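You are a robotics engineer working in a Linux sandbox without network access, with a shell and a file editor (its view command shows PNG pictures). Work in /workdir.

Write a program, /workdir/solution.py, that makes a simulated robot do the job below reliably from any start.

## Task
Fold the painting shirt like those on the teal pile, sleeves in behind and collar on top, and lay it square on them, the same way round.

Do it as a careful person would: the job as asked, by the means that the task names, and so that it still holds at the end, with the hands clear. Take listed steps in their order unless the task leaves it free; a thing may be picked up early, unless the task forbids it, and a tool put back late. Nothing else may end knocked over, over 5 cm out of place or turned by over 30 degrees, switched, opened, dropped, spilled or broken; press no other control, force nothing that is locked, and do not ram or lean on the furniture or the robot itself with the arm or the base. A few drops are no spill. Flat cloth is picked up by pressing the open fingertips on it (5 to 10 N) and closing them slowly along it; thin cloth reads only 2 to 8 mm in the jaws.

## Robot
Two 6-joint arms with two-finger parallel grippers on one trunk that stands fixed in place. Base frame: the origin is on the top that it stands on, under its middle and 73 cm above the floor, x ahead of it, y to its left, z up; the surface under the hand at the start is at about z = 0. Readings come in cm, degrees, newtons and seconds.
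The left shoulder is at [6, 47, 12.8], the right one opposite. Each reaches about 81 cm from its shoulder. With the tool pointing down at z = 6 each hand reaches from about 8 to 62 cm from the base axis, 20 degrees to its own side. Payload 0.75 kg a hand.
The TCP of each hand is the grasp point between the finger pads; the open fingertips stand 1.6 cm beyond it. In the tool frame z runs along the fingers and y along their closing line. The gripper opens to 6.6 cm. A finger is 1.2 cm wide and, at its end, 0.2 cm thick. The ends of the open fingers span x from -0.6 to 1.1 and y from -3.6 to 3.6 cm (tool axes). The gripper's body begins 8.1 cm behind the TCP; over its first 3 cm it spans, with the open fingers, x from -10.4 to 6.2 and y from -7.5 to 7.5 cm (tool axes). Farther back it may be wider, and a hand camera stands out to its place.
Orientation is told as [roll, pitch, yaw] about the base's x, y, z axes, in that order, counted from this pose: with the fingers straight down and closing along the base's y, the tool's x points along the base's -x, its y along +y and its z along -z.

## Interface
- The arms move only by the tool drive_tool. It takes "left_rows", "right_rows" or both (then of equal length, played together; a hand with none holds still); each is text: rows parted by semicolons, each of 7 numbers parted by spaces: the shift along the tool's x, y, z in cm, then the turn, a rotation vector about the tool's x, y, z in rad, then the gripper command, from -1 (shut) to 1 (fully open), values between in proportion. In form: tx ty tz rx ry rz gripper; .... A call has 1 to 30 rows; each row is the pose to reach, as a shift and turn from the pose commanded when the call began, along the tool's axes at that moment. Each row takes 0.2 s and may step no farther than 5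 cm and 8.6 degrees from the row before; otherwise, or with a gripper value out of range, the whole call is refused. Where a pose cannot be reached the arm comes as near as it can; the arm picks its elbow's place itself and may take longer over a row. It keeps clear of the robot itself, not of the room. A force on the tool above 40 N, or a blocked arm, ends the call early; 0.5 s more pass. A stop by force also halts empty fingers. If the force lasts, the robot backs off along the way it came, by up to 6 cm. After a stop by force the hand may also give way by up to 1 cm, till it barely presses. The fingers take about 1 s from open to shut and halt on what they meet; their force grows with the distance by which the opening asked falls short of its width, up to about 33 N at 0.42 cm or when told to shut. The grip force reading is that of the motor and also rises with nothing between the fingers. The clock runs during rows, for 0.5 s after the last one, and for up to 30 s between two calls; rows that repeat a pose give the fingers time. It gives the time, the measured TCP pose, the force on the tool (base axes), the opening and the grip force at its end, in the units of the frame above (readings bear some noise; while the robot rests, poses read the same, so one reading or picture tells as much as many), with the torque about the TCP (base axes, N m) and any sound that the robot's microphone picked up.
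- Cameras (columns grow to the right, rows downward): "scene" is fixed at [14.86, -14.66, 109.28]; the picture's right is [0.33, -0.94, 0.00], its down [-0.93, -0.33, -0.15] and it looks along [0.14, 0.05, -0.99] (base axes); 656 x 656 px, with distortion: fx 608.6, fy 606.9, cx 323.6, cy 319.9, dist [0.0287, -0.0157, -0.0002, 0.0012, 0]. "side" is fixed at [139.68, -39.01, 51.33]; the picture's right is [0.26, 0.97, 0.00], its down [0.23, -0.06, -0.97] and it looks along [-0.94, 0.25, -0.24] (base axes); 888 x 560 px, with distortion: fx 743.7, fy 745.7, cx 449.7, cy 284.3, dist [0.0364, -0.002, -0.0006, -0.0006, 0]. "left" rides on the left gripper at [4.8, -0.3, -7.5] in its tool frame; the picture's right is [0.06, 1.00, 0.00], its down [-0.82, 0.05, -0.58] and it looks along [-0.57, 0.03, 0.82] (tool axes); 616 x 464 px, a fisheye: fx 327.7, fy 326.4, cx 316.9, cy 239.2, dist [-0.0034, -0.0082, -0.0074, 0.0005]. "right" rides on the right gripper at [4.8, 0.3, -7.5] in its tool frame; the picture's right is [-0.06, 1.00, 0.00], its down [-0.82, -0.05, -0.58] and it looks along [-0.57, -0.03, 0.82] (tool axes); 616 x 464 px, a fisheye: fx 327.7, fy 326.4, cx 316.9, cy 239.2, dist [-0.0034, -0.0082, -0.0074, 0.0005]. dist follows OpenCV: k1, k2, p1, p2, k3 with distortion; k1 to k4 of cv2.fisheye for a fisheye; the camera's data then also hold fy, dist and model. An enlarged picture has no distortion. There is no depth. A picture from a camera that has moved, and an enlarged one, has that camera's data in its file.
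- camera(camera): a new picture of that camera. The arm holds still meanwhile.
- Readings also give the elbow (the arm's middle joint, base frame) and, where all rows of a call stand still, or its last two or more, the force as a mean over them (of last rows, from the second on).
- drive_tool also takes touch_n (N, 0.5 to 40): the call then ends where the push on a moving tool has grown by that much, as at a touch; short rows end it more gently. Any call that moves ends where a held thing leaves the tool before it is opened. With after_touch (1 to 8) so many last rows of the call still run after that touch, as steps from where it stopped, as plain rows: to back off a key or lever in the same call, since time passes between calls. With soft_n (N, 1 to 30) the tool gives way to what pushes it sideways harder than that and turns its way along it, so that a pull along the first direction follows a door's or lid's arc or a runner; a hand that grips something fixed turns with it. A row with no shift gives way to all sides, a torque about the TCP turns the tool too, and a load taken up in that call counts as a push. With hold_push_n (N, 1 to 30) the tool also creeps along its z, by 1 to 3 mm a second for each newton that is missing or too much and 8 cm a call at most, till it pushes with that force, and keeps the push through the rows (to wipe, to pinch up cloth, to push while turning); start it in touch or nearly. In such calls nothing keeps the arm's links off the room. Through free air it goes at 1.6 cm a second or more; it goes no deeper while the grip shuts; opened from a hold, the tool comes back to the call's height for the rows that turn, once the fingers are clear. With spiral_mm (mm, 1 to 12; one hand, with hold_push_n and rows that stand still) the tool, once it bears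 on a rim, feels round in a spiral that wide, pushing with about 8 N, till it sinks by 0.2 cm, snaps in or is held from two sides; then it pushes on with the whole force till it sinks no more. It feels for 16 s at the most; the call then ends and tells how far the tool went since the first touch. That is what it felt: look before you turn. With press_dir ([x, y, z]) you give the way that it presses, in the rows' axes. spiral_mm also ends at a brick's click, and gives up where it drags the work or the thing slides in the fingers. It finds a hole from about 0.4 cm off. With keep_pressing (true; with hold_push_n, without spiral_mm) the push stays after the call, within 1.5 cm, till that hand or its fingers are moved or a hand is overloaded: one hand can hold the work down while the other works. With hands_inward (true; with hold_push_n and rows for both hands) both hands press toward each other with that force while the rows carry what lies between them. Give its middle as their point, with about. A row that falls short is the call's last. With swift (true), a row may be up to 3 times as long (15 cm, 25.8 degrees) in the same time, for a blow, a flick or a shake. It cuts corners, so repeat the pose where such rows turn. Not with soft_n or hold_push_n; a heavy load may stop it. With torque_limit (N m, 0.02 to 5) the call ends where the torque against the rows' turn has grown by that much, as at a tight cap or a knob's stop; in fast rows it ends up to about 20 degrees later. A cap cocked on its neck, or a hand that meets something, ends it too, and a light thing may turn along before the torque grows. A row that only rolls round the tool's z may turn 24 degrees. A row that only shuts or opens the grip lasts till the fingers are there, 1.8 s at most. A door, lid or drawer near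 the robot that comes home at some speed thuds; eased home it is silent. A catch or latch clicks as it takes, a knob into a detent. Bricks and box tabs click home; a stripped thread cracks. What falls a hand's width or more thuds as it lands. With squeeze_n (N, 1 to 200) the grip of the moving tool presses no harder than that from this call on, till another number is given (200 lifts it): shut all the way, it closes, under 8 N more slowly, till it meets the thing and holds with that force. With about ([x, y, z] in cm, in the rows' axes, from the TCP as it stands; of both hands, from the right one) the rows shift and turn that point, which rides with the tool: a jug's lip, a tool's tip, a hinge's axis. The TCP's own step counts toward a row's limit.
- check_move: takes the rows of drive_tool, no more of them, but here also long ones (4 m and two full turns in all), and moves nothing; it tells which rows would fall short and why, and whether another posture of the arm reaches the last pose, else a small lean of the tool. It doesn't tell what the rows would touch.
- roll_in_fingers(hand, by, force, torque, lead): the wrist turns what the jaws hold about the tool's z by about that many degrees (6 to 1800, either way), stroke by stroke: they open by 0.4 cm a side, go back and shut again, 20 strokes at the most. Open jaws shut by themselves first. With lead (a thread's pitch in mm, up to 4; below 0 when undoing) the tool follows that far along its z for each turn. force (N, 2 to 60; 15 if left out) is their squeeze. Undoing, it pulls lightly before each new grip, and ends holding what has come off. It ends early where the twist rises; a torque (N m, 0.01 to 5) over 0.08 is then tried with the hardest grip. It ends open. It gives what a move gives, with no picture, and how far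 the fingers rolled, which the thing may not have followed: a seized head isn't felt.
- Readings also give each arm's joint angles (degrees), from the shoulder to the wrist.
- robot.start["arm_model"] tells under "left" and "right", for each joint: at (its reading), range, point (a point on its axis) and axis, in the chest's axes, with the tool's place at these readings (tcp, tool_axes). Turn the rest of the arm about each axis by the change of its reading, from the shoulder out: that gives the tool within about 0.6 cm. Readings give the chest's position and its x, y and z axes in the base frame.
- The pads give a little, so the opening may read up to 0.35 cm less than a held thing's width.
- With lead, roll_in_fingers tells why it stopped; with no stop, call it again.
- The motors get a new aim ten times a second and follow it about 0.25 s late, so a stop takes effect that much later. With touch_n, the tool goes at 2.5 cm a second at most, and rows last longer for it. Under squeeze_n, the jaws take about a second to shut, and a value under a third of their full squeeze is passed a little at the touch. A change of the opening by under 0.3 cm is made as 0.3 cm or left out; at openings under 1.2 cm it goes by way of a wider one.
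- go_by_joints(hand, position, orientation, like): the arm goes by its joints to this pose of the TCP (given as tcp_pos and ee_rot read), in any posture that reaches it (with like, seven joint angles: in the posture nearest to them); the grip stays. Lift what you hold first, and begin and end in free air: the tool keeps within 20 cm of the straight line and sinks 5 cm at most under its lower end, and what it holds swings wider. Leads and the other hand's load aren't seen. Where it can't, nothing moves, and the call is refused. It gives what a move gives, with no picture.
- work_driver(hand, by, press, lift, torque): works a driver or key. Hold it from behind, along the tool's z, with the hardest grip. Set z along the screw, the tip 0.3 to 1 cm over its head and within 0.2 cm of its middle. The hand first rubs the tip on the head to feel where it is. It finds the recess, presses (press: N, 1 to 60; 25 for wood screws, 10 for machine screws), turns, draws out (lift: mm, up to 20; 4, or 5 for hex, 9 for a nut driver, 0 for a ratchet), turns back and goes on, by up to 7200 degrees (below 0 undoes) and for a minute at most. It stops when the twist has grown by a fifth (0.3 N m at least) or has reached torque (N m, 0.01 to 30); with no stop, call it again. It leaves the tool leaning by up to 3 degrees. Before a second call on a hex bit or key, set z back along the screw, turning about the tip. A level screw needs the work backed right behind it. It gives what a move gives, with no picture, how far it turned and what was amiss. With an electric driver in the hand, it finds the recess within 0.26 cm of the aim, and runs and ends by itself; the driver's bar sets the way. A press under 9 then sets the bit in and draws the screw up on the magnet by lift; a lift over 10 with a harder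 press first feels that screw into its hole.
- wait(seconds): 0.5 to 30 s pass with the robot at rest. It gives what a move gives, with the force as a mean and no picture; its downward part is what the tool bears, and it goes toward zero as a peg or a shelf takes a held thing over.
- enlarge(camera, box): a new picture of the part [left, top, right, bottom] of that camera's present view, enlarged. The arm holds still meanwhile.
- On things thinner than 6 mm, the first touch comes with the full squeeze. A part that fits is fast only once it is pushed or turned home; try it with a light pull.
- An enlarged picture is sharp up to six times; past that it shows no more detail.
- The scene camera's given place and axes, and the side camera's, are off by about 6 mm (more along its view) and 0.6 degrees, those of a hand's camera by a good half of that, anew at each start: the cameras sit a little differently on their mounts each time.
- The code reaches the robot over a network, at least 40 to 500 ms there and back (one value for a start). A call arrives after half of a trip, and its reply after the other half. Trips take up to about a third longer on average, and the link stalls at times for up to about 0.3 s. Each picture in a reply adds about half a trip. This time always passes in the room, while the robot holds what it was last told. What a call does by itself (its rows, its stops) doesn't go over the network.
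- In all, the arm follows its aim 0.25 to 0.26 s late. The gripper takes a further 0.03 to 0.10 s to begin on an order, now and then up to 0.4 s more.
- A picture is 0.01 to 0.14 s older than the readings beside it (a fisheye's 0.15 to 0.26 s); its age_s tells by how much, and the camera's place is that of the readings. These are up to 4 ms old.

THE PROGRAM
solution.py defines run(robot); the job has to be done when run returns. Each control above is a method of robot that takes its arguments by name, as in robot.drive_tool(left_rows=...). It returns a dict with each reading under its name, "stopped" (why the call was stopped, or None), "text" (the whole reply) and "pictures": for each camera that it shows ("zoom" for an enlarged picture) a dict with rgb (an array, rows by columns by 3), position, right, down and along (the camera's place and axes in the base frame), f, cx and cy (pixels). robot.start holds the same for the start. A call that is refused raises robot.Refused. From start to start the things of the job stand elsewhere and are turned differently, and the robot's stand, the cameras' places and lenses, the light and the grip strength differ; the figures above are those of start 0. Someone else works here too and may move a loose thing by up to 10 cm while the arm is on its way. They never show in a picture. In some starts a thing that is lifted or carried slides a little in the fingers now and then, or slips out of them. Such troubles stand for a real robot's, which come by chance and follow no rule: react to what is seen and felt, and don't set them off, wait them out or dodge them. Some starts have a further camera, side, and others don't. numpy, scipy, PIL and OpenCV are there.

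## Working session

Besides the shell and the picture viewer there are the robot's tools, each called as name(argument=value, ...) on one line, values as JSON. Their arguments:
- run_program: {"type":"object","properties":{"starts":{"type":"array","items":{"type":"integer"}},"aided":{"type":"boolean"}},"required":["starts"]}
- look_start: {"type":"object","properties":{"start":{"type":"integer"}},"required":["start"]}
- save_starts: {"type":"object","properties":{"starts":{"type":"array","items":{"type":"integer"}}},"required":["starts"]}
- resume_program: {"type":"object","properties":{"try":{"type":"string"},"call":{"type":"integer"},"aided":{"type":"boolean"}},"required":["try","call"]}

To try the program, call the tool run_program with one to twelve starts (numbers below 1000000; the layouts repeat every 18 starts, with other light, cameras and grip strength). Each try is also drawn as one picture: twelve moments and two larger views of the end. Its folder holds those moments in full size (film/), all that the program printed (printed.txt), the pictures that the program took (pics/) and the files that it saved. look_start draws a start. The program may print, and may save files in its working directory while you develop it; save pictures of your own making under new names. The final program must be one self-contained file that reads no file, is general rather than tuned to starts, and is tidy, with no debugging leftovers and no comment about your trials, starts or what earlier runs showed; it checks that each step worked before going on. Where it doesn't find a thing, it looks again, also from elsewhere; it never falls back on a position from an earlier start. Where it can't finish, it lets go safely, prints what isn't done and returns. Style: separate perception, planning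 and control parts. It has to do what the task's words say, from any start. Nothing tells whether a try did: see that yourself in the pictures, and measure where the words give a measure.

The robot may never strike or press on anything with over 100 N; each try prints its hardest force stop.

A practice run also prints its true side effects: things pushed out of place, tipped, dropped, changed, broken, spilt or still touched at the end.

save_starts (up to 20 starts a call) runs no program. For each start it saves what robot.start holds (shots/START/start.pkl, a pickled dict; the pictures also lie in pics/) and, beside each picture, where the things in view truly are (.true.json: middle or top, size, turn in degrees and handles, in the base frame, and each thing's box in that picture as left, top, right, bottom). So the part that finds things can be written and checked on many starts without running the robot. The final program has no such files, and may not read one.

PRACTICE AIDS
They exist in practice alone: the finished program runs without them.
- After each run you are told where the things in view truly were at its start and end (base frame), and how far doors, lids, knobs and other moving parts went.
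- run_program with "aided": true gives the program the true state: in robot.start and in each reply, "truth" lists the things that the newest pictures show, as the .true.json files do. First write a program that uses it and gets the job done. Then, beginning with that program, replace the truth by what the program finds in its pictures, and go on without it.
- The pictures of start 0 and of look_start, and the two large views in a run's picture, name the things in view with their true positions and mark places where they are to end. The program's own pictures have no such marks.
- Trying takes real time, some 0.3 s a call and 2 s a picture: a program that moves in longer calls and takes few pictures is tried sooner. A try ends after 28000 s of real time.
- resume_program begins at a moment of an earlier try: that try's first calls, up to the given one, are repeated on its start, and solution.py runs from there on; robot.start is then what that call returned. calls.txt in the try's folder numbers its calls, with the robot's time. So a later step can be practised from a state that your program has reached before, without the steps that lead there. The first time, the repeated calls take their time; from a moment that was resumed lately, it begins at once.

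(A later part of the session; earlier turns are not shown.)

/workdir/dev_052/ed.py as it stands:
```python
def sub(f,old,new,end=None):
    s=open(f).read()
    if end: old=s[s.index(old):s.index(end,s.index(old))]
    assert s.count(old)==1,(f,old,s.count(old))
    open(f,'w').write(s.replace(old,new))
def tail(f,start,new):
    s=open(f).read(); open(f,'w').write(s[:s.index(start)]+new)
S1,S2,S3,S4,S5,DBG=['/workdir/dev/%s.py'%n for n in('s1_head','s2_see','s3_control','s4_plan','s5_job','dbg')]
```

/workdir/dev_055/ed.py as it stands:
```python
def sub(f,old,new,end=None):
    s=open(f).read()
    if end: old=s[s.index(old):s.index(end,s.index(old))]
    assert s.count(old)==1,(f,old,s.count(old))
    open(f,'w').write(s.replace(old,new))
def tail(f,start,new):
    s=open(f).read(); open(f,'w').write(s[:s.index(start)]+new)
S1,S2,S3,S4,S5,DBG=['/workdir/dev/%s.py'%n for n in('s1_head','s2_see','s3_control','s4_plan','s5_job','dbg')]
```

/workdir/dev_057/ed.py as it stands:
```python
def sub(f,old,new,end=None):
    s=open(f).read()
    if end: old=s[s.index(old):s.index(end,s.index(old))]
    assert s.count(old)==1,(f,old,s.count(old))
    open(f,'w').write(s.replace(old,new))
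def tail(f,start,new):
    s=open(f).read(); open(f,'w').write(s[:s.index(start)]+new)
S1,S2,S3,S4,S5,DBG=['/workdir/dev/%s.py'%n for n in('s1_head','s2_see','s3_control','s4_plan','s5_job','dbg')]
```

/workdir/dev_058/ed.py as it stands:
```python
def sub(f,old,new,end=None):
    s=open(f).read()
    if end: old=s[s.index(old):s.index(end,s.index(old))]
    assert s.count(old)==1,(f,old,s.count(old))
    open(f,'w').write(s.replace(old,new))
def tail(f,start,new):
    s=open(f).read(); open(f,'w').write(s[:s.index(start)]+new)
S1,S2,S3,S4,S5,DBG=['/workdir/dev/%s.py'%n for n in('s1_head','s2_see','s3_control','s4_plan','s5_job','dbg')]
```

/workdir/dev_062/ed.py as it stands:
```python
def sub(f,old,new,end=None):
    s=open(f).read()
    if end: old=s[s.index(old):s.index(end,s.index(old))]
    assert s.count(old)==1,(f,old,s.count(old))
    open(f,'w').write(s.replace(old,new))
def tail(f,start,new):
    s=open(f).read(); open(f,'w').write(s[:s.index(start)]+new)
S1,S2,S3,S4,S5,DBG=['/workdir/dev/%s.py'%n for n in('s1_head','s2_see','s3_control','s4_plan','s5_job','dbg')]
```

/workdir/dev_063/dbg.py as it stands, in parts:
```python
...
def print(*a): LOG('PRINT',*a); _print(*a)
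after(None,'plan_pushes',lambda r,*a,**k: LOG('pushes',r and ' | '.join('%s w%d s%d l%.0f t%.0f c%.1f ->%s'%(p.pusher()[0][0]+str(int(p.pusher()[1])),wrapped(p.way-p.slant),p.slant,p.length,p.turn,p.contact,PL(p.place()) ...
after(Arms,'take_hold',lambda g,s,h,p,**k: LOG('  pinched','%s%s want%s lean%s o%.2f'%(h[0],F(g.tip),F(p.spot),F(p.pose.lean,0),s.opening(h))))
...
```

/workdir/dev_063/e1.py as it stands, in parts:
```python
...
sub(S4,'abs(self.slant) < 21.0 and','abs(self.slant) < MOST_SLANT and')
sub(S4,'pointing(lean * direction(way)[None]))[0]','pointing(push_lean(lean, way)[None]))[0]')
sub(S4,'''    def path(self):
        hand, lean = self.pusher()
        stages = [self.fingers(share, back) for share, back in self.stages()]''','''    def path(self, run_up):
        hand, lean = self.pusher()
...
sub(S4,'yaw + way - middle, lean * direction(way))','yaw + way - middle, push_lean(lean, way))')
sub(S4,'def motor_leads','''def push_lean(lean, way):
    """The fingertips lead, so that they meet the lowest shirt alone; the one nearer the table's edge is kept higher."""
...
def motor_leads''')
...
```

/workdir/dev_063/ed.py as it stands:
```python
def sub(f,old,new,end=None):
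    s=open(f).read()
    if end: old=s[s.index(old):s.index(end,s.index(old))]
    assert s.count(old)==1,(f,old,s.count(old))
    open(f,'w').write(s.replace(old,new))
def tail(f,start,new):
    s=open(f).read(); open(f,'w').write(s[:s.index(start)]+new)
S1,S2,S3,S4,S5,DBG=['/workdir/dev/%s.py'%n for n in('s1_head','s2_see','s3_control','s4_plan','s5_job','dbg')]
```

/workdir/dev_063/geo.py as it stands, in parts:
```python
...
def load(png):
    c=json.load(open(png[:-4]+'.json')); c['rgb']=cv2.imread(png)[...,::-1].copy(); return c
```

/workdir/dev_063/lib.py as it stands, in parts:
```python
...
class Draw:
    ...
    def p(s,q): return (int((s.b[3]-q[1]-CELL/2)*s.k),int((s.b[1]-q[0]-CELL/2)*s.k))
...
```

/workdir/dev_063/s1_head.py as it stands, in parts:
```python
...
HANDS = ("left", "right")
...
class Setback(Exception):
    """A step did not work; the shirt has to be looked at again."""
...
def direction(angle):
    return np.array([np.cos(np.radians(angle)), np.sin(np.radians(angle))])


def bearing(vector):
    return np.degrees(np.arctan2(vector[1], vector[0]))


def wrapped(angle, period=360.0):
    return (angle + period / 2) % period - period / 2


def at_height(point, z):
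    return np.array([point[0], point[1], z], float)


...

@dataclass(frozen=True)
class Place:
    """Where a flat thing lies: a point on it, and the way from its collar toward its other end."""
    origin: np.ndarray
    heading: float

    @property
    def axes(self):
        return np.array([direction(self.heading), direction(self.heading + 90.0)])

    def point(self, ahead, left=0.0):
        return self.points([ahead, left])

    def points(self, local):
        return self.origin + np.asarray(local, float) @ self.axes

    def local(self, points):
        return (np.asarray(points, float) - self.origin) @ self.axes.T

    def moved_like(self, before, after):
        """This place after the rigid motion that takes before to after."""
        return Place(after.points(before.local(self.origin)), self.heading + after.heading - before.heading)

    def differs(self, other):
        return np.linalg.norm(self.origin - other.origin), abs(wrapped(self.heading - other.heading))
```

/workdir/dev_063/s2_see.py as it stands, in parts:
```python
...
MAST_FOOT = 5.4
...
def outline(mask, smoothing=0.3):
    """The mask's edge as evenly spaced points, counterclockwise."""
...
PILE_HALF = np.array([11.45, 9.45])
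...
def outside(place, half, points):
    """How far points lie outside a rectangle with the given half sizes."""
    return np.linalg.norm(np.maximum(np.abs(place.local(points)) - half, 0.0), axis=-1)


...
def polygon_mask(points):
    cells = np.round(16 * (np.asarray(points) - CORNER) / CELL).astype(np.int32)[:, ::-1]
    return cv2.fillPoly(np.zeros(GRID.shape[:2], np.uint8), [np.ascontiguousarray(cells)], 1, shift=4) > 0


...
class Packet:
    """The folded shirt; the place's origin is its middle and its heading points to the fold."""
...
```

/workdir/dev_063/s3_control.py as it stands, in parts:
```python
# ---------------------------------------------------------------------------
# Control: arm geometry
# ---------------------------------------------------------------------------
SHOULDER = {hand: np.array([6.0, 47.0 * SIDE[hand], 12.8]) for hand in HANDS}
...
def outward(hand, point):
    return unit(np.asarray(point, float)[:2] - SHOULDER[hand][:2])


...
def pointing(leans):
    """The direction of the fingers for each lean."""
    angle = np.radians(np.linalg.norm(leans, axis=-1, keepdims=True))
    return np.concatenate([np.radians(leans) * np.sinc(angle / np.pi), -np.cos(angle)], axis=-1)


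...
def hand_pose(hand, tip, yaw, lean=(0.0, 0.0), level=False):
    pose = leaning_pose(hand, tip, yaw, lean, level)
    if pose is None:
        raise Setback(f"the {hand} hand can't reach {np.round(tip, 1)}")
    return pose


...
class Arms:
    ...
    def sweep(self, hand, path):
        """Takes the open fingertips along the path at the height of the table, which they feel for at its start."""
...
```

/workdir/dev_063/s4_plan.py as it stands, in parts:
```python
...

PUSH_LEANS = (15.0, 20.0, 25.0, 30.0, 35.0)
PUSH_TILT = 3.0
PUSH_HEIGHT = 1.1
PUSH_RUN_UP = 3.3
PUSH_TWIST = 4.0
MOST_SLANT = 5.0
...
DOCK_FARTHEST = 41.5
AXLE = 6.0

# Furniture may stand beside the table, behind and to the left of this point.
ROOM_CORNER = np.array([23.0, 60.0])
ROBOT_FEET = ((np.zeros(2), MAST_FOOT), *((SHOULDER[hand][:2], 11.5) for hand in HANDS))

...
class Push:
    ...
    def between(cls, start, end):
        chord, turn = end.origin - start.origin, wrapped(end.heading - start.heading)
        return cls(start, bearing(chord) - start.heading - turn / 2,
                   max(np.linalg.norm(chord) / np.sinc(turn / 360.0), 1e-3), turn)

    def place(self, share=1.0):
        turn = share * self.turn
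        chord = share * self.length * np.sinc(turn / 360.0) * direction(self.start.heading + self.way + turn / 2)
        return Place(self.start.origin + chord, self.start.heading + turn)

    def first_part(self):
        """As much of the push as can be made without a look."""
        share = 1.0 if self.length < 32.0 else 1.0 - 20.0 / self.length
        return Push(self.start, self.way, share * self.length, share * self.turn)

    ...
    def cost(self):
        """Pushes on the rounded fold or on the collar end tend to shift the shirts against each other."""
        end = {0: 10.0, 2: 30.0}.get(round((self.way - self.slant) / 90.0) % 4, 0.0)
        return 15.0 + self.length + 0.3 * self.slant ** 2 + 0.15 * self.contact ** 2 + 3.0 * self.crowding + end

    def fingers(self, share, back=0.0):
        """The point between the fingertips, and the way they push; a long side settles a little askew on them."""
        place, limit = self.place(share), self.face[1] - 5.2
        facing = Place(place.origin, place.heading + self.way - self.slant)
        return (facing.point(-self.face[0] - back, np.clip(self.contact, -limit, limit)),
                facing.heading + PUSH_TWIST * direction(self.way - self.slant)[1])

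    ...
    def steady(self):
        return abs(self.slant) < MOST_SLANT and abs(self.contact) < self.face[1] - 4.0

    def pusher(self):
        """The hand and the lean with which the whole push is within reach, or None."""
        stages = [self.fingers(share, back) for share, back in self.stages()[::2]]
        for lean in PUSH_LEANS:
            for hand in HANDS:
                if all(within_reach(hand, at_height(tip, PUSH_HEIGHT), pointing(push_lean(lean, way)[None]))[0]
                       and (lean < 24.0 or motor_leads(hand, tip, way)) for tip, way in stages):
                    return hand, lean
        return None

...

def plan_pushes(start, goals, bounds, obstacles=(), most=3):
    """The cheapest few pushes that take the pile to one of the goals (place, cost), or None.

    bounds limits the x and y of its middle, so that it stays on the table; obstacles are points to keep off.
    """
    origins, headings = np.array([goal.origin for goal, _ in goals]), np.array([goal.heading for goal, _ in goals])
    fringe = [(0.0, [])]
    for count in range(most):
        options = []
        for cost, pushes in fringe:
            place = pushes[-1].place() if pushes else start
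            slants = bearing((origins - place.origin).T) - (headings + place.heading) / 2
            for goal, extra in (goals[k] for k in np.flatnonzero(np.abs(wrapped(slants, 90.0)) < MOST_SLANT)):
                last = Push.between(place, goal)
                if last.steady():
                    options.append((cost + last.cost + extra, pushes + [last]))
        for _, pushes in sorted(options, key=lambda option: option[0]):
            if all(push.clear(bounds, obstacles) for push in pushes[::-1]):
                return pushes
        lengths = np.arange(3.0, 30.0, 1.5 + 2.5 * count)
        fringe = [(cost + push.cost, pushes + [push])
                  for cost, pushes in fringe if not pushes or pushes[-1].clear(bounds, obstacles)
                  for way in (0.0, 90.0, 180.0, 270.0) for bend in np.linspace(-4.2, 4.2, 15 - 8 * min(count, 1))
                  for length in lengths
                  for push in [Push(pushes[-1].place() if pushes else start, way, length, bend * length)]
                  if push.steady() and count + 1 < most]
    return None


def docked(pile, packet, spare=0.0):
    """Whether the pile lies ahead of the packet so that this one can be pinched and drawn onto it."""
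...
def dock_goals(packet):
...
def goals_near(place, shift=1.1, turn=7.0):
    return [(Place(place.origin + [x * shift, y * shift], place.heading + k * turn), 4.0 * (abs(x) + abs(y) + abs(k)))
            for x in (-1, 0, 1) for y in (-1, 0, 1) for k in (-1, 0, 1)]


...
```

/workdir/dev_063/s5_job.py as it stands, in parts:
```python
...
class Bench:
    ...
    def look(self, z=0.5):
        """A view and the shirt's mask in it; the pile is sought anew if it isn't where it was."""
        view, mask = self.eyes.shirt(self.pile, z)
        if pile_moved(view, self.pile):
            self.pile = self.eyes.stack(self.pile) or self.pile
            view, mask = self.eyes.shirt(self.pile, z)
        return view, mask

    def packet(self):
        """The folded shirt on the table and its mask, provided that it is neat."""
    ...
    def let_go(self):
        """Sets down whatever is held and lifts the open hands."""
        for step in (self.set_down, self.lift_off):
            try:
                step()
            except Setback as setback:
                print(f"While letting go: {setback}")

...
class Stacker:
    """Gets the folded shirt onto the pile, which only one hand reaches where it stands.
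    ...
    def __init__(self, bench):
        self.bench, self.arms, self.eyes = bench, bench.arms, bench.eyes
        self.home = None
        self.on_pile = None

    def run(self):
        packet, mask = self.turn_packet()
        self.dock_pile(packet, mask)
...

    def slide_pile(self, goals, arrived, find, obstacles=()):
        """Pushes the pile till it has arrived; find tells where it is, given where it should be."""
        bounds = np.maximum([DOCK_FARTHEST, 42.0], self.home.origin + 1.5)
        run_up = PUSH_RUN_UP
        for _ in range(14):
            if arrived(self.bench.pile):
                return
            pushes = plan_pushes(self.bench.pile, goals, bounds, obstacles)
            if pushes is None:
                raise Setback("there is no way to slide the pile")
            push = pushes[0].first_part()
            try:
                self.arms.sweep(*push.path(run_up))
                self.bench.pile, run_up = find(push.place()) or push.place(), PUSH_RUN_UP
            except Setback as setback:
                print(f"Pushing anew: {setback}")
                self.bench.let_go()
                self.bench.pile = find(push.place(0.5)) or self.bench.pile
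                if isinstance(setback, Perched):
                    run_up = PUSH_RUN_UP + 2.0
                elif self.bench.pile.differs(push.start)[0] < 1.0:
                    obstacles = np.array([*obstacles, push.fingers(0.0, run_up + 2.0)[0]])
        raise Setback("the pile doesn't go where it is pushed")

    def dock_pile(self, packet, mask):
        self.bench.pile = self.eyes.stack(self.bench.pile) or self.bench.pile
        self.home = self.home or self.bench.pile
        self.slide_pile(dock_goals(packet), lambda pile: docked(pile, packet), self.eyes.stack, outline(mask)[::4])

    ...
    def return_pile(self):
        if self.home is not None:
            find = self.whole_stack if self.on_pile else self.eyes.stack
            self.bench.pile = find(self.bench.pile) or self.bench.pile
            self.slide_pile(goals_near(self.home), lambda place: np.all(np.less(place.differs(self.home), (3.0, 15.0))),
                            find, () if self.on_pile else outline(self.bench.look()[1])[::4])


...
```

```bash
cd /workdir/dev && cat > /tmp/e3.py <<'EOF'
import sys; sys.path.insert(0,'/workdir/dev')
from ed import *
sub(S4,"PUSH_LEANS = (15.0, 20.0, 25.0, 30.0, 35.0)\nPUSH_TILT = 3.0\n","# How far the fingers lean forward, and sideways toward the table's edge.\nPUSH_LEANS = ((15.0, 3.0), (20.0, 3.0), (25.0, 3.0), (30.0, 3.0), (35.0, 3.0), (20.0, 9.0), (32.0, 9.0))\n")
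sub(S4,"PUSH_TWIST = 4.0","PUSH_TWIST = 2.3")
sub(S4,"AXLE = 6.0\n","FOOT_ROOM = 4.0\nAXLE = 6.0\n")
sub(S4,"@dataclass(frozen=True)\nclass Push:",'''def room(place):
    """How far the pile is from the robot's feet; pushed against one, it would ride up on it."""
    return min(outside(place, PILE_HALF, foot) - radius for foot, radius in ROBOT_FEET)


@dataclass(frozen=True)
class Push:''')
sub(S4,"ROBOT_FEET = ((np.zeros(2), MAST_FOOT), *((SHOULDER[hand][:2], 11.5) for hand in HANDS))","ROBOT_FEET = ((np.zeros(2), MAST_FOOT), (SHOULDER[\"left\"][:2], 11.5))")
sub(S4,'''    def first_part(self):''','''    def first_part(self, longest):
        """As much of the push as can be made without a look."""
        share = 1.0 if self.length < longest else 1.0 - 0.62 * longest / self.length
''',end="        return Push(self.start, self.way, share")
sub(S4,"        return 15.0 + self.length + 0.3 * self.slant ** 2 + 0.15 * self.contact ** 2 + 3.0 * self.crowding + end\n",
"""        return (15.0 + self.length + 0.3 * self.slant ** 2 + 0.15 * self.contact ** 2 + 3.0 * self.crowding + end
                + 6.0 * max(FOOT_ROOM - room(self.place()), 0.0))
""")
sub(S4,"(lean < 24.0 or motor_leads","(lean[0] < 24.0 or motor_leads")
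sub(S4,"    def path(self, run_up):",'''    def path(self, run_up, askew):
        """The poses of the pushing hand, given by how much its fingers truly stand turned."""
        hand, lean = self.pusher()
        stages = [self.fingers(share, back) for share, back in self.stages(run_up)]
        tip, middle = stages[4]
        yaw = middle if all(motor_leads(hand, *stage) for stage in stages[::2]) else middle + 180.0
        natural = bearing(outward(hand, tip))
        yaw = natural + wrapped(yaw - natural) - askew
        return [hand_pose(hand, at_height(tip, PUSH_HEIGHT), yaw + way - middle, push_lean(lean, way))
                for tip, way in stages]

    def clear(self, bounds, obstacles):
        least_room = min(FOOT_ROOM, room(self.start), max(room(self.place()), 1.5)) - 0.5
        for share, back in self.stages():
            place, (tip, _) = self.place(share), self.fingers(share, back)
            if np.any(place.origin > np.maximum(bounds, self.start.origin + 0.01)) or room(place) < least_room:
                return False
            if len(obstacles) and (np.linalg.norm(obstacles - tip, axis=1).min() < 5.0
                                   or (share > 0.3 and outside(place, PILE_HALF, obstacles).min() < 1.0)):
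                return False
        return self.pusher() is not None and retrievable(self.place())


def retrievable(place):
    """Whether a pile before the robot could be pushed back to the left, even if it had gone somewhat too far."""
    overshot = Place(place.point(1.0, -2.0), place.heading + 3.0)
    return place.origin[1] > 15.0 or Push(overshot, 90.0, 10.0, -30.0).pusher() is not None


def push_lean(lean, way):
    """The fingertips lead, so that they meet the lowest shirt alone; the one nearer the table's edge is kept higher."""
    across = direction(way - 90.0)
    return lean[0] * direction(way) + lean[1] * across[0] * across


''',end="def motor_leads")
sub(S5,"        self.on_pile = None\n\n    def run","        self.on_pile = None\n        self.askew = {}\n\n    def run")
sub(S5,"    def slide_pile(self",'''    def push(self, push, run_up, find):
        """Makes the push or its first part; how the pile settles on the fingers tells how these truly stand."""
        push = push.first_part(32.0 if push.pusher()[0] in self.askew else 20.0)
        hand, aim = push.pusher()[0], push.place()
        askew = self.askew.get(hand, 0.0)
        self.arms.sweep(hand, push.path(run_up, askew))
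        self.bench.pile = find(aim) or aim
        if np.all(np.less(self.bench.pile.differs(aim), (5.0, 12.0))):
            self.askew[hand] = np.clip(askew + 0.85 * wrapped(self.bench.pile.heading - aim.heading), -8.0, 8.0)

    def slide_pile(self, goals, arrived, find, obstacles=()):
        """Pushes the pile till it has arrived; find tells where it is, given where it should be."""
        bounds = np.maximum([DOCK_FARTHEST, 42.0], self.home.origin + 1.5)
        run_up = PUSH_RUN_UP
        for _ in range(14):
            if arrived(self.bench.pile):
                return
            pushes = plan_pushes(self.bench.pile, goals, bounds, obstacles)
            if pushes is None:
                raise Setback("there is no way to slide the pile")
            try:
                self.push(pushes[0], run_up, find)
                run_up = PUSH_RUN_UP
            except Setback as setback:
                print(f"Pushing anew: {setback}")
                self.bench.let_go()
                self.bench.pile = find(pushes[0].place(0.3)) or self.bench.pile
                if isinstance(setback, Perched):
                    run_up = PUSH_RUN_UP + 2.0
                elif self.bench.pile.differs(pushes[0].start)[0] < 1.0:
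                    obstacles = np.array([*obstacles, pushes[0].fingers(0.0, run_up + 2.0)[0]])
        raise Setback("the pile doesn't go where it is pushed")

''',end="    def dock_pile")
sub(DBG,"str(int(p.pusher()[1]))","str(int(p.pusher()[1][0]+(p.pusher()[1][1]>5)))")
EOF
python3 /tmp/e3.py; cat lib.py
cat > t9.py <<'EOF'
from lib import *
import json,sys,os,types
H=np.array([10.9,9.5])
def home_of(s):
    T=sum([json.load(open(f'/workdir/shots/{s}/pics/000_{c}.true.json'))['things'] for c in ('scene','side','left') if os.path.exists(f'/workdir/shots/{s}/pics/000_{c}.true.json')],[])
    t=max([t for t in T if 'folded' in t['name']],key=lambda t:t['centre'][2]); return Place(np.array(t['centre'][:2]),wrapped(t['yaw']-90))
exec(open('/workdir/dev/s5_job.py').read())
def trial(s,seed):
    rng=np.random.default_rng(s+100*seed); hd=30+rng.uniform(-8,8); pk=Packet(Place(np.array([15.3,-12.5])+rng.uniform(-1,1,2)*[1.2,2],hd),H,0,0)
    cloth=outline(polygon_mask(pk.place.points(H*[[1,1],[1,-1],[-1,-1],[-1,1]])))[::4]
    home=home_of(s); home=Place(home.origin+rng.normal([0.3,-0.7],0.4),home.heading+rng.normal(0.5,0.7)); err={'left':rng.normal(0,4),'right':rng.normal(0,2)}; out=[]; st={'p':home,'room':9,'t':0}
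    b=types.SimpleNamespace(pile=home,eyes=None,arms=types.SimpleNamespace(sweep=lambda h,p:None),let_go=lambda:None); k=Stacker(b); k.home=home
    path=Push.path
    def spy(p,run,askew):
        h,l=p.pusher(); e=err[h]-askew+rng.normal(0,1.2)
        q=Push(Place(p.start.origin,p.start.heading+e),p.way-0.65*p.slant+rng.normal(0,1.5),p.length+rng.normal(0.5 if wrapped(p.way)<0 else -0.35,0.6),p.turn); st['p']=q.place()
        if '<<>>' in out: st['room']=min([st['room']]+[room(q.place(x)) for x in np.linspace(0,1,6)])
        out.append('%s w%d l%.0f t%.0f'%(h[0]+str(int(l[0]+(l[1]>5))),wrapped(p.way-p.slant),p.length,p.turn)); return path(p,run,askew)
    Push.path=spy; t=time.time(); ok=True
    find=lambda near: Place(st['p'].origin+rng.normal(0,0.25,2),st['p'].heading+rng.normal(0,0.7))
    try:
        k.slide_pile(dock_goals(pk),lambda p:docked(p,pk),find,cloth); out+=[str(np.round([*b.pile.origin,b.pile.heading])),'<<>>']
        k.slide_pile(goals_near(home),lambda p: np.all(np.less(p.differs(home),(3.0,15.0))),find)
    except Setback as e: out.append('FAIL %s %s'%(e,np.round([*b.pile.origin,b.pile.heading]))); ok=False
    Push.path=path
    return ok,len(out)-2,st['room'],st['p'].differs(home)[0],'%d %s %s room %.1f (home %.1f) off %.1f %.0fs'%(s,np.round([*home.origin,home.heading]),' | '.join(out),st['room'],room(home),st['p'].differs(home)[0],time.time()-t)
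if __name__=='__main__':
    R=[]
    for seed in range(int(sys.argv[1]),int(sys.argv[2])):
        for s in range(18):
            r=trial(s,seed); R.append(r[:4])
            if not r[0] or r[1]>6 or r[2]<1.6 or len(sys.argv)>3: print(r[4],flush=True)
    R=np.array(R,float); print('ok',R[:,0].mean(),'pushes',R[:,1].mean(),'room min',R[:,2].min(),'off',R[:,3].mean(),R[:,3].max())
EOF
python3 t9.py 0 1 v
```

```text
import time,glob,sys,json,pickle
sys.path.insert(0,'/workdir/dev')
from geo import load; from mont import mont
exec(''.join(open(f).read() for f in sorted(glob.glob('/workdir/dev/s[0-9]_*.py'))))
def picture(cam,z,box=(0,56,-32,36),k=2):
    px=project(cam,lifted(GRID,z)).astype('f4'); im=cv2.remap(np.ascontiguousarray(cam['rgb'][...,::-1]),px[...,0],px[...,1],cv2.INTER_LINEAR); return im
class Draw:
    def __init__(s,im,box=(0,56,-32,36),k=1.5):
        s.b=box; s.k=k/CELL; i0,i1,j0,j1=[int((v-CORNER[n//2])/CELL) for n,v in enumerate(box)]
        s.im=cv2.resize(im[i0:i1,j0:j1][::-1,::-1],None,fx=k,fy=k)
    def p(s,q): return (int((s.b[3]-q[1]-CELL/2)*s.k),int((s.b[1]-q[0]-CELL/2)*s.k))
    def dot(s,q,c=(0,0,255),r=2): cv2.circle(s.im,s.p(q),r,c,-1)
    def line(s,P,c=(0,0,255),closed=False): cv2.polylines(s.im,[np.array([s.p(q) for q in P])],closed,c,1)
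0 [34. 47. 15.] l15 w-90 l15 t-27 | l15 w-90 l31 t36 | [40.  1. 29.] | <<>> | r15 w90 l20 t-35 | l15 w90 l28 t12 room 5.5 (home 4.4) off 0.8 1s
1 [31. 48. -7.] l15 w-90 l35 t28 | l15 w-90 l12 t12 | [39.  1. 29.] | <<>> | r15 w90 l18 t-22 | l15 w90 l30 t-7 room 2.8 (home 1.3) off 1.3 1s
2 [ 30.  43. -11.] l15 w-90 l29 t26 | r33 w90 l6 t11 | l15 w-90 l8 t13 | l15 w-90 l10 t-15 | [38.  4. 27.] | <<>> | r15 w90 l15 t-18 | l15 w90 l26 t-22 | l15 w-180 l3 t11 room 2.3 (home 1.7) off 0.7 2s
3 [39. 34. -6.] l15 w-90 l22 t16 | l15 w-90 l10 t23 | [40.  2. 22.] | <<>> | r15 w90 l16 t-30 | l15 w90 l17 t2 room 9.0 (home 11.5) off 1.0 1s
4 [32. 37. -2.] l15 w-90 l22 t22 | l15 w-90 l12 t17 | [39.  5. 32.] | <<>> | r20 w90 l13 t-16 | r30 w90 l6 t-7 | l15 w90 l14 t-10 room 2.6 (home 2.9) off 0.3 1s
5 [29. 34. -9.] l15 w-90 l14 t32 | l15 w-90 l19 t8 | r20 w90 l15 t0 | l15 w-90 l15 t8 | r15 w90 l15 t-18 | l15 w-90 l8 t27 | [37.  7. 43.] | <<>> | r15 w90 l12 t-29 | l15 w90 l17 t-23 room 2.7 (home 1.8) off 1.3 2s
6 [41. 52. 10.] l15 w-90 l9 t-15 | l15 w-90 l16 t-20 | l15 w-90 l24 t48 | [39.  0. 24.] | <<>> | r15 w90 l13 t-24 | r30 w90 l12 t-29 | l15 w90 l27 t35 room 9.0 (home 12.6) off 1.7 1s
7 [32. 35. -8.] l15 w-90 l20 t23 | r33 w90 l4 t8 | l15 w-90 l15 t9 | [39.  3. 31.] | <<>> | r15 w90 l16 t-20 | l15 w90 l17 t-17 room 6.1 (home 4.9) off 1.7 1s
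8 [38. 39.  4.] l15 w-90 l9 t-5 | l15 w-90 l10 t-6 | l15 w-90 l17 t39 | [40.  2. 28.] | <<>> | r15 w90 l10 t-18 | r35 w90 l16 t-20 | l15 w90 l13 t6 room 9.0 (home 8.8) off 1.1 1s
9 [ 39.  51. -24.] l15 w-90 l37 t39 | l15 w-90 l12 t10 | [42.  4. 29.] | <<>> | r25 w90 l16 t-20 | r33 w90 l3 t0 | l15 w90 l30 t-34 | l15 w-180 l3 t-3 room 7.6 (home 7.7) off 0.3 1s
10 [33. 45.  3.] l15 w-90 l16 t-10 | l15 w-90 l23 t37 | [37.  5. 32.] | <<>> | r15 w90 l10 t-18 | r35 w90 l15 t-18 | l15 w90 l16 t-1 room 3.6 (home 3.8) off 0.4 1s
11 [32. 39. 20.] l15 w-90 l4 t-19 | l15 w-90 l12 t8 | l15 w-90 l19 t12 | [39.  0. 22.] | <<>> | r15 w90 l9 t-10 | r35 w90 l18 t-11 | l15 w90 l13 t19 room 2.3 (home 1.2) off 1.1 1s
12 [ 34.  43. -25.] l15 w-90 l29 t42 | l15 w-90 l8 t32 | [37.  6. 44.] | <<>> | r15 w90 l16 t-40 | l15 w90 l23 t-28 room 5.2 (home 4.3) off 1.2 1s
13 [31. 40. -7.] l15 w-90 l26 t27 | l15 w-90 l11 t-2 | [42.  4. 27.] | <<>> | r20 w90 l9 t-5 | r33 w90 l9 t-5 | l15 w90 l20 t-16 room 4.0 (home 2.5) off 2.4 1s
14 [34. 38. 15.] l15 w-90 l14 t-24 | l15 w-90 l18 t37 | [38.  4. 28.] | <<>> | r15 w90 l16 t-40 | l15 w90 l19 t24 room 3.6 (home 3.1) off 0.5 1s
15 [ 34.  38. -22.] l15 w-90 l23 t36 | l15 w-90 l12 t19 | [40.  4. 37.] | <<>> | r20 w90 l16 t-20 | l15 w90 l21 t-42 room 4.2 (home 6.6) off 1.4 1s
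16 [32. 41.  4.] l15 w-90 l28 t16 | l15 w-90 l9 t10 | [41.  3. 34.] | <<>> | r20 w90 l15 t-18 | r30 w90 l4 t-5 | l15 w90 l20 t-13 room 4.0 (home 2.4) off 1.9 1s
17 [35. 44. -0.] l15 w-90 l32 t17 | l15 w-90 l10 t13 | [41.  2. 27.] | <<>> | r25 w90 l20 t-23 | l15 w90 l24 t-3 room 6.9 (home 6.5) off 1.7 1s
ok 1.0 pushes 5.111111111111111 room min 2.2538479427155345 off 1.1669250409635088 2.423747691462287
```

```bash
cd /workdir/dev && cat > /tmp/e4.py <<'EOF'
import sys; sys.path.insert(0,'/workdir/dev')
from ed import *
sub(S4,"        chord, turn = end.origin",'''        chord, turn = end.origin - start.origin, wrapped(end.heading - start.heading)
        return cls(start, bearing(chord.T) - start.heading - turn / 2,
                   np.maximum(np.linalg.norm(chord, axis=-1) / np.sinc(turn / 360.0), 1e-3), turn)

''',end="    def place(self, share")
sub(S4,"    @property\n    def cost(self):",'''    @property
    def effort(self):
        return 18.0 + self.length + 0.3 * self.slant ** 2 + 0.2 * self.contact ** 2

    @property
    def cost(self):
        """Pushes on the rounded fold or on the collar end tend to shift the shirts against each other."""
        end = {0: 15.0, 2: 30.0}.get(round((self.way - self.slant) / 90.0) % 4, 0.0)
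        return self.effort + end + 3.0 * self.crowding + 6.0 * max(FOOT_ROOM - room(self.place()), 0.0)

''',end="    def fingers(self")
sub(S4,"def plan_pushes(",'''def plan_pushes(start, goals, bounds, obstacles=()):
    """The cheapest pushes, three at the most, that take the pile to one of the goals (place, cost), or None.

    bounds limits the x and y of its middle, so that it stays on the table; obstacles are points to keep off.
    """
    ends = Place(np.array([goal.origin for goal, _ in goals]), np.array([goal.heading for goal, _ in goals]))
    extras = np.array([extra for _, extra in goals])

    def finished(cost, pushes, most):
        place = pushes[-1].place() if pushes else start
        arcs = Push.between(place, ends)
        fitting = np.flatnonzero(np.abs(arcs.slant) < MOST_SLANT)
        lasts = [(Push.between(place, goals[k][0]), extras[k])
                 for k in fitting[np.argsort((arcs.effort + extras)[fitting])[:most]]]
        return [(cost + last.cost + extra, pushes + [last]) for last, extra in lasts if last.steady()]

    def extended(cost, pushes, step, bends):
        arcs = [Push(pushes[-1].place() if pushes else start, way, length, bend * length)
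                for way in (0.0, 90.0, 180.0, 270.0) for bend in np.linspace(-4.2, 4.2, bends)
                for length in np.arange(3.0, 30.0, step)]
        return [(cost + push.cost, pushes + [push]) for push in arcs if push.steady()]

    def cheapest(plans):
        return next((pushes for _, pushes in sorted(plans, key=lambda plan: plan[0])
                     if all(push.clear(bounds, obstacles) for push in pushes[::-1])), None)

    return (cheapest(finished(0.0, [], len(goals)) + [plan for first in extended(0.0, [], 1.5, 15)
                                                      for plan in finished(*first, 4)])
            or cheapest(plan for first in extended(0.0, [], 4.0, 7) if first[1][0].clear(bounds, obstacles)
                        for second in extended(*first, 4.0, 7) for plan in finished(*second, 2)))


def dock_leeway(pile, packet):
    """By how much the pile could be farther off and still let the packet be pinched and drawn onto it."""
    corners = pile.local(packet.place.points(packet.half * [[1.0, 0.7], [1.0, -0.7]]))
    gap = -PILE_HALF[0] - corners[:, 0].max()
    reach = np.linalg.norm(pile.point(8.8, -6.5) - SHOULDER["right"][:2])
    return min(gap - 4.2, 16.0 - gap, (5.5 - abs(corners[:, 1].mean())) / 1.5,
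               (20.0 - abs(wrapped(pile.heading - packet.place.heading))) / 4.0,
               DOCK_FARTHEST + 2.0 - pile.origin[0], (70.0 - reach) / 1.3)


def dock_goals(packet):
    axle, heading = packet.place.point(-AXLE), packet.place.heading
    places = [Place(axle + (AXLE + packet.half[0] + gap + PILE_HALF[0]) * direction(heading + swing), heading + swing + skew)
              for gap in np.arange(5.0, 10.1, 1.0) for swing in np.arange(-15.0, 16.0, 3.0)
              for skew in np.arange(-15.0, 10.0, 4.0)]
    return [(place, 14.0 * max(2.2 - leeway, 0.0) + 0.5 * abs(place.heading - heading + 3.0))
            for place in places for leeway in [dock_leeway(place, packet)] if leeway > 0.5 and retrievable(place)]


def goals_near(place):
    shifts = [np.array([x, y]) for x in np.arange(-1.8, 2.0, 0.9) for y in np.arange(-1.8, 2.0, 0.9) if np.hypot(x, y) < 2.1]
    return [(Place(place.origin + shift, place.heading + turn), 4.0 * shift @ shift + 0.5 * abs(turn))
            for shift in shifts for turn in (-12.0, -8.0, -4.0, 0.0, 4.0, 8.0, 12.0)]


''',end="# ---------------------------------------------------------------------------\n# Planning: pinches")
sub(S5,"lambda pile: docked(pile, packet), self.eyes.stack, outline(mask)[::4])","lambda pile: dock_leeway(pile, packet) > 0.0,\n                        self.eyes.stack, outline(mask)[::4])")
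sub(S5,"(3.0, 15.0))","(3.1, 18.0))")
EOF
python3 /tmp/e4.py; sed -i 's/docked(p,pk)/dock_leeway(p,pk)>0/; s/(3.0,15.0)/(3.1,18.0)/' t9.py; python3 t9.py 0 1 v
```

```text
0 [34. 47. 15.] l15 w-90 l12 t-22 | l15 w-90 l13 t13 | l15 w-90 l20 t18 | [43.  3. 30.] | <<>> | r20 w90 l12 t-14 | r30 w90 l9 t-16 | l15 w90 l26 t13 room 2.4 (home 4.4) off 2.1 2s
1 [31. 48. -7.] l15 w-90 l35 t28 | l15 w-90 l12 t12 | [40.  1. 29.] | <<>> | r15 w90 l18 t-22 | l15 w90 l30 t-6 room 2.8 (home 1.3) off 1.3 1s
2 [ 30.  43. -11.] l15 w-90 l29 t29 | l15 w-90 l8 t27 | l15 w-90 l8 t-15 | [41. -1. 30.] | <<>> | r15 w90 l16 t-10 | r15 w90 l6 t-11 | l15 w90 l26 t-24 | l15 w-180 l2 t3 room 3.9 (home 1.7) off 2.3 3s
3 [39. 34. -6.] l15 w-90 l20 t15 | l15 w-90 l12 t23 | [40.  1. 22.] | <<>> | r15 w90 l16 t-30 | l15 w90 l17 t2 room 9.0 (home 11.5) off 0.6 1s
4 [32. 37. -2.] l15 w-90 l22 t19 | l15 w-90 l7 t20 | [37.  8. 32.] | <<>> | r30 w90 l18 t-32 | l15 w90 l11 t1 room 3.7 (home 2.9) off 1.2 1s
5 [29. 34. -9.] l15 w-90 l19 t27 | r33 w90 l4 t8 | l15 w-90 l16 t11 | l15 w-90 l5 t1 | r15 w90 l14 t-24 | l15 w-90 l7 t28 | [39.  4. 37.] | <<>> | r20 w90 l20 t-23 | l15 w90 l14 t-22 room 2.3 (home 1.8) off 1.0 3s
6 [41. 52. 10.] l15 w-90 l13 t-16 | l15 w-90 l15 t-18 | l15 w-90 l20 t48 | [41.  1. 25.] | <<>> | r15 w90 l12 t-21 | r30 w90 l12 t-29 | l15 w90 l27 t31 room 9.0 (home 12.6) off 1.8 2s
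7 [32. 35. -8.] l15 w-90 l19 t24 | l15 w-90 l10 t20 | [38.  6. 35.] | <<>> | r15 w90 l14 t-24 | l15 w90 l17 t-19 room 6.0 (home 4.9) off 1.2 1s
8 [38. 39.  4.] l15 w-90 l14 t-16 | l15 w-90 l22 t44 | [40.  3. 27.] | <<>> | r15 w90 l9 t-15 | r25 w90 l14 t-24 | l15 w90 l18 t17 room 8.3 (home 8.8) off 0.8 1s
9 [ 39.  51. -24.] l15 w-90 l36 t37 | l15 w-90 l13 t10 | [41.  4. 27.] | <<>> | r25 w90 l16 t-20 | r33 w90 l3 t0 | l15 w90 l29 t-28 room 9.0 (home 7.7) off 2.9 2s
10 [33. 45.  3.] l15 w-90 l10 t0 | l15 w-90 l32 t22 | [41.  3. 27.] | <<>> | r20 w90 l16 t-20 | r33 w90 l3 t2 | l15 w90 l24 t-7 room 3.7 (home 3.8) off 0.3 1s
11 [32. 39. 20.] l15 w-90 l4 t-16 | l15 w-90 l13 t7 | l15 w-90 l19 t11 | [41.  0. 22.] | <<>> | r15 w90 l20 t-23 | r33 w90 l3 t4 | l15 w90 l18 t26 room 2.4 (home 1.2) off 1.1 2s
12 [ 34.  43. -25.] l15 w-90 l29 t43 | l15 w-90 l9 t27 | [38.  5. 41.] | <<>> | r15 w90 l12 t-21 | r15 w90 l3 t-4 | l15 w90 l26 t-38 room 4.7 (home 4.3) off 1.0 1s
13 [31. 40. -7.] l15 w-90 l24 t26 | l15 w-90 l10 t-2 | [41.  7. 27.] | <<>> | r33 w90 l16 t-10 | l15 w90 l17 t-23 room 2.9 (home 2.5) off 1.6 1s
14 [34. 38. 15.] l15 w-90 l10 t-19 | l15 w-90 l25 t31 | [40.  1. 27.] | <<>> | r15 w90 l18 t-32 | l15 w90 l20 t18 room 3.5 (home 3.1) off 0.5 1s
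15 [ 34.  38. -22.] l15 w-90 l23 t36 | l15 w-90 l12 t19 | [40.  4. 37.] | <<>> | r20 w90 l16 t-20 | r25 w90 l8 t-22 | l15 w90 l14 t-18 room 6.1 (home 6.6) off 0.5 2s
16 [32. 41.  4.] l15 w-90 l28 t17 | l15 w-90 l12 t2 | [42.  1. 27.] | <<>> | r15 w90 l9 t-5 | r30 w90 l12 t-7 | l15 w90 l21 t-14 room 3.7 (home 2.4) off 1.8 2s
17 [35. 44. -0.] l15 w-90 l28 t18 | l15 w-90 l13 t10 | [42.  3. 25.] | <<>> | r20 w90 l16 t-20 | r33 w90 l3 t2 | l15 w90 l25 t-3 room 6.4 (home 6.5) off 0.6 2s
ok 1.0 pushes 5.111111111111111 room min 2.2669510021919663 off 1.2548153089741505 2.920830567433587
```

```bash
cd /workdir/dev && cat > /tmp/e5.py <<'EOF'
import sys; sys.path.insert(0,'/workdir/dev')
from ed import *
sub(S4,"    def pusher(self):","    def pusher(self, spare=0.0):")
sub(S4,"pointing(push_lean(lean, way)[None]))[0]","pointing(push_lean(lean, way)[None]), spare)[0]")
sub(S4,"    def clear(self, bounds, obstacles):","    def clear(self, bounds, obstacles, spare=0.0):")
sub(S4,"        return self.pusher() is not None and retrievable","        return self.pusher(spare) is not None and retrievable")
sub(S4,"if all(push.clear(bounds, obstacles) for push in pushes[::-1])), None)","if all(push.clear(bounds, obstacles, 1.3 * (push is not pushes[0])) for push in pushes[::-1])), None)")
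EOF
python3 /tmp/e5.py; (timeout 560 python3 t9.py 0 5 > /tmp/a.txt &  timeout 560 python3 t9.py 5 10 > /tmp/b.txt; wait); cat /tmp/a.txt /tmp/b.txt
```

```text
5 [29. 34. -9.] l15 w-90 l19 t27 | r33 w90 l4 t8 | l15 w-90 l16 t11 | l15 w-90 l5 t1 | r15 w90 l14 t-24 | l15 w-90 l7 t28 | [39.  4. 37.] | <<>> | r20 w90 l20 t-23 | l15 w90 l14 t-22 room 2.3 (home 1.8) off 1.0 2s
1 [31. 47. -7.] l15 w-90 l33 t29 | r30 w90 l9 t-38 | l15 w-90 l20 t32 | r33 w90 l21 t-25 | l15 w-90 l20 t21 | [42.  4. 28.] | <<>> | r33 w90 l20 t-12 | l15 w90 l27 t-26 room 4.0 (home 2.2) off 2.9 3s
5 [29. 34. -9.] l15 w-90 l18 t28 | l15 w-90 l12 t17 | l15 w-90 l9 t-4 | r15 w90 l14 t-24 | l15 w-90 l4 t25 | [39.  4. 37.] | <<>> | r25 w90 l21 t-25 | l15 w90 l11 t-16 room 3.4 (home 1.6) off 2.2 2s
11 [32. 39. 22.] l15 w-90 l4 t-19 | l15 w-90 l13 t8 | l15 w-90 l19 t13 | [41.  2. 25.] | <<>> | r25 w90 l20 t-23 | l15 w90 l18 t11 room 1.1 (home 1.1) off 0.3 1s
13 [30. 40. -6.] l15 w-90 l26 t26 | l15 w-90 l9 t-32 | l15 w-90 l11 t20 | [42. -4. 22.] | <<>> | r15 w90 l13 t0 | r25 w90 l12 t-7 | l15 w90 l20 t-21 room 0.2 (home 1.5) off 0.8 2s
1 [31. 48. -7.] l15 w-90 l33 t29 | l15 w-90 l13 t12 | [41.  1. 31.] | <<>> | r15 w90 l9 t-10 | r35 w90 l18 t-11 | l15 w90 l24 t-13 room 1.5 (home 1.5) off 1.0 2s
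6 [42. 51.  9.] l15 w-90 l13 t-16 | l15 w-90 l15 t14 | l15 w-90 l8 t-22 | l15 w-90 l12 t49 | [41.  4. 29.] | <<>> | r15 w90 l9 t-21 | r30 w90 l10 t-19 | l15 w90 l30 t27 room 9.0 (home 12.8) off 0.5 2s
1 [31. 47. -9.] l15 w-90 l34 t27 | l15 w-90 l11 t7 | [40.  1. 28.] | <<>> | r20 w90 l20 t-12 | l15 w90 l29 t-23 room 1.4 (home 1.4) off 0.6 1s
16 [31. 41.  5.] l15 w-90 l26 t14 | l15 w-90 l11 t11 | [41.  4. 29.] | <<>> | r30 w90 l18 t-11 | l15 w90 l21 t-19 room 1.5 (home 1.9) off 0.9 1s
1 [31. 47. -9.] l15 w-90 l33 t30 | l15 w-90 l12 t0 | [41.  3. 24.] | <<>> | r30 w90 l20 t-12 | l15 w90 l26 t-20 room 1.4 (home 1.4) off 0.3 1s
13 [30. 40. -7.] l15 w-90 l28 t27 | l15 w-90 l15 t9 | [41. -1. 31.] | <<>> | r15 w90 l9 t-10 | r25 w90 l16 t-10 | l15 w90 l19 t-19 room 1.0 (home 1.9) off 1.0 2s
ok 1.0 pushes 4.955555555555556 room min 0.21167155766442036 off 1.2338367799764351 3.0091540489598
13 [31. 39. -7.] l15 w-90 l26 t27 | r30 w90 l15 t-21 | l15 w-90 l14 t57 | l15 w-90 l6 t14 | l15 w-90 l6 t11 | l15 w-90 l8 t-14 | r15 w90 l14 t-16 | l15 w-90 l5 t20 | [39.  3. 24.] | <<>> | r25 w90 l20 t-12 | l15 w90 l19 t-21 room 3.0 (home 2.4) off 0.7 6s
17 [36. 45. -1.] l15 w-90 l32 t17 | l15 w-90 l7 t25 | l15 w-90 l5 t-11 | r15 w90 l4 t0 | l15 w-90 l6 t3 | [41. -1. 22.] | <<>> | r25 w90 l22 t-14 | l15 w90 l24 t-7 room 5.1 (home 6.8) off 1.8 3s
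2 [ 32.  42. -12.] l15 w-90 l26 t29 | l15 w90 l12 t-7 | l15 w-90 l24 t35 | l15 w-90 l7 t-12 | [42. -0. 28.] | <<>> | r15 w90 l12 t-7 | r33 w90 l12 t0 | l15 w90 l21 t-23 room 4.5 (home 3.1) off 1.9 3s
4 [32. 37. -2.] l15 w-90 l24 t19 | r33 w90 l8 t13 | l15 w-90 l20 t10 | l15 w-90 l5 t-8 | r15 w90 l12 t-22 | l15 w-90 l7 t27 | [40.  1. 26.] | <<>> | r20 w90 l20 t-12 | l15 w90 l18 t-29 room 4.8 (home 3.1) off 1.1 3s
ok 1.0 pushes 4.977777777777778 room min 1.667255400817357 off 1.2554587440531044 3.178551949388089
```

```bash
cd /workdir && sed -i 's/6.0 \* max(FOOT_ROOM/9.0 * max(FOOT_ROOM/' dev/s4_plan.py && B=20,56,-16,22 S=1.25 C=5 python3 dev/b.py 063 laid 0; grep -h "CHECK the shirt doesn" runs/063*/log.txt
```

```text
CHECK the shirt doesn't lie neatly on the pile short of the fold -0.48 length 0.36 width 0.05 sticking out 0.18 ridges 0.11 creased flower 0.47
CHECK the shirt doesn't lie neatly on the pile short of the fold -0.68 length 0.34 width 0.07 sticking out 0.28 ridges 0.00 creased flower 0.51
CHECK the shirt doesn't lie neatly on the pile short of the fold -0.19 length 0.30 width 0.12 sticking out 0.20 ridges 0.03 creased flower 0.48
CHECK the shirt doesn't lie neatly on the pile short of the fold -0.09 length 0.38 width 0.04 sticking out 0.16 ridges 0.04 creased flower 0.51
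CHECK the shirt doesn't lie neatly on the pile short of the fold -0.32 length 0.35 width 0.19 sticking out 0.32 ridges 0.02 creased flower 0.45
CHECK the shirt doesn't lie neatly on the pile short of the fold -0.26 length 0.07 width 0.09 sticking out 0.17 ridges 0.02 creased flower 0.47
CHECK the shirt doesn't lie neatly on the pile short of the fold 0.03 length 0.30 width 0.20 sticking out 0.20 ridges 0.08 creased flower 0.49
CHECK the shirt doesn't lie neatly on the pile short of the fold -0.36 length 0.17 width 0.35 sticking out 0.25 ridges 0.01 creased flower 0.55
CHECK the shirt doesn't lie neatly on the pile short of the fold -0.15 length 0.23 width 0.33 sticking out 0.22 ridges 0.06 creased flower 0.43
CHECK the shirt doesn't lie neatly on the pile short of the fold -0.12 length 0.26 width 0.06 sticking out 0.70 ridges 0.06 creased flower 0.46
```

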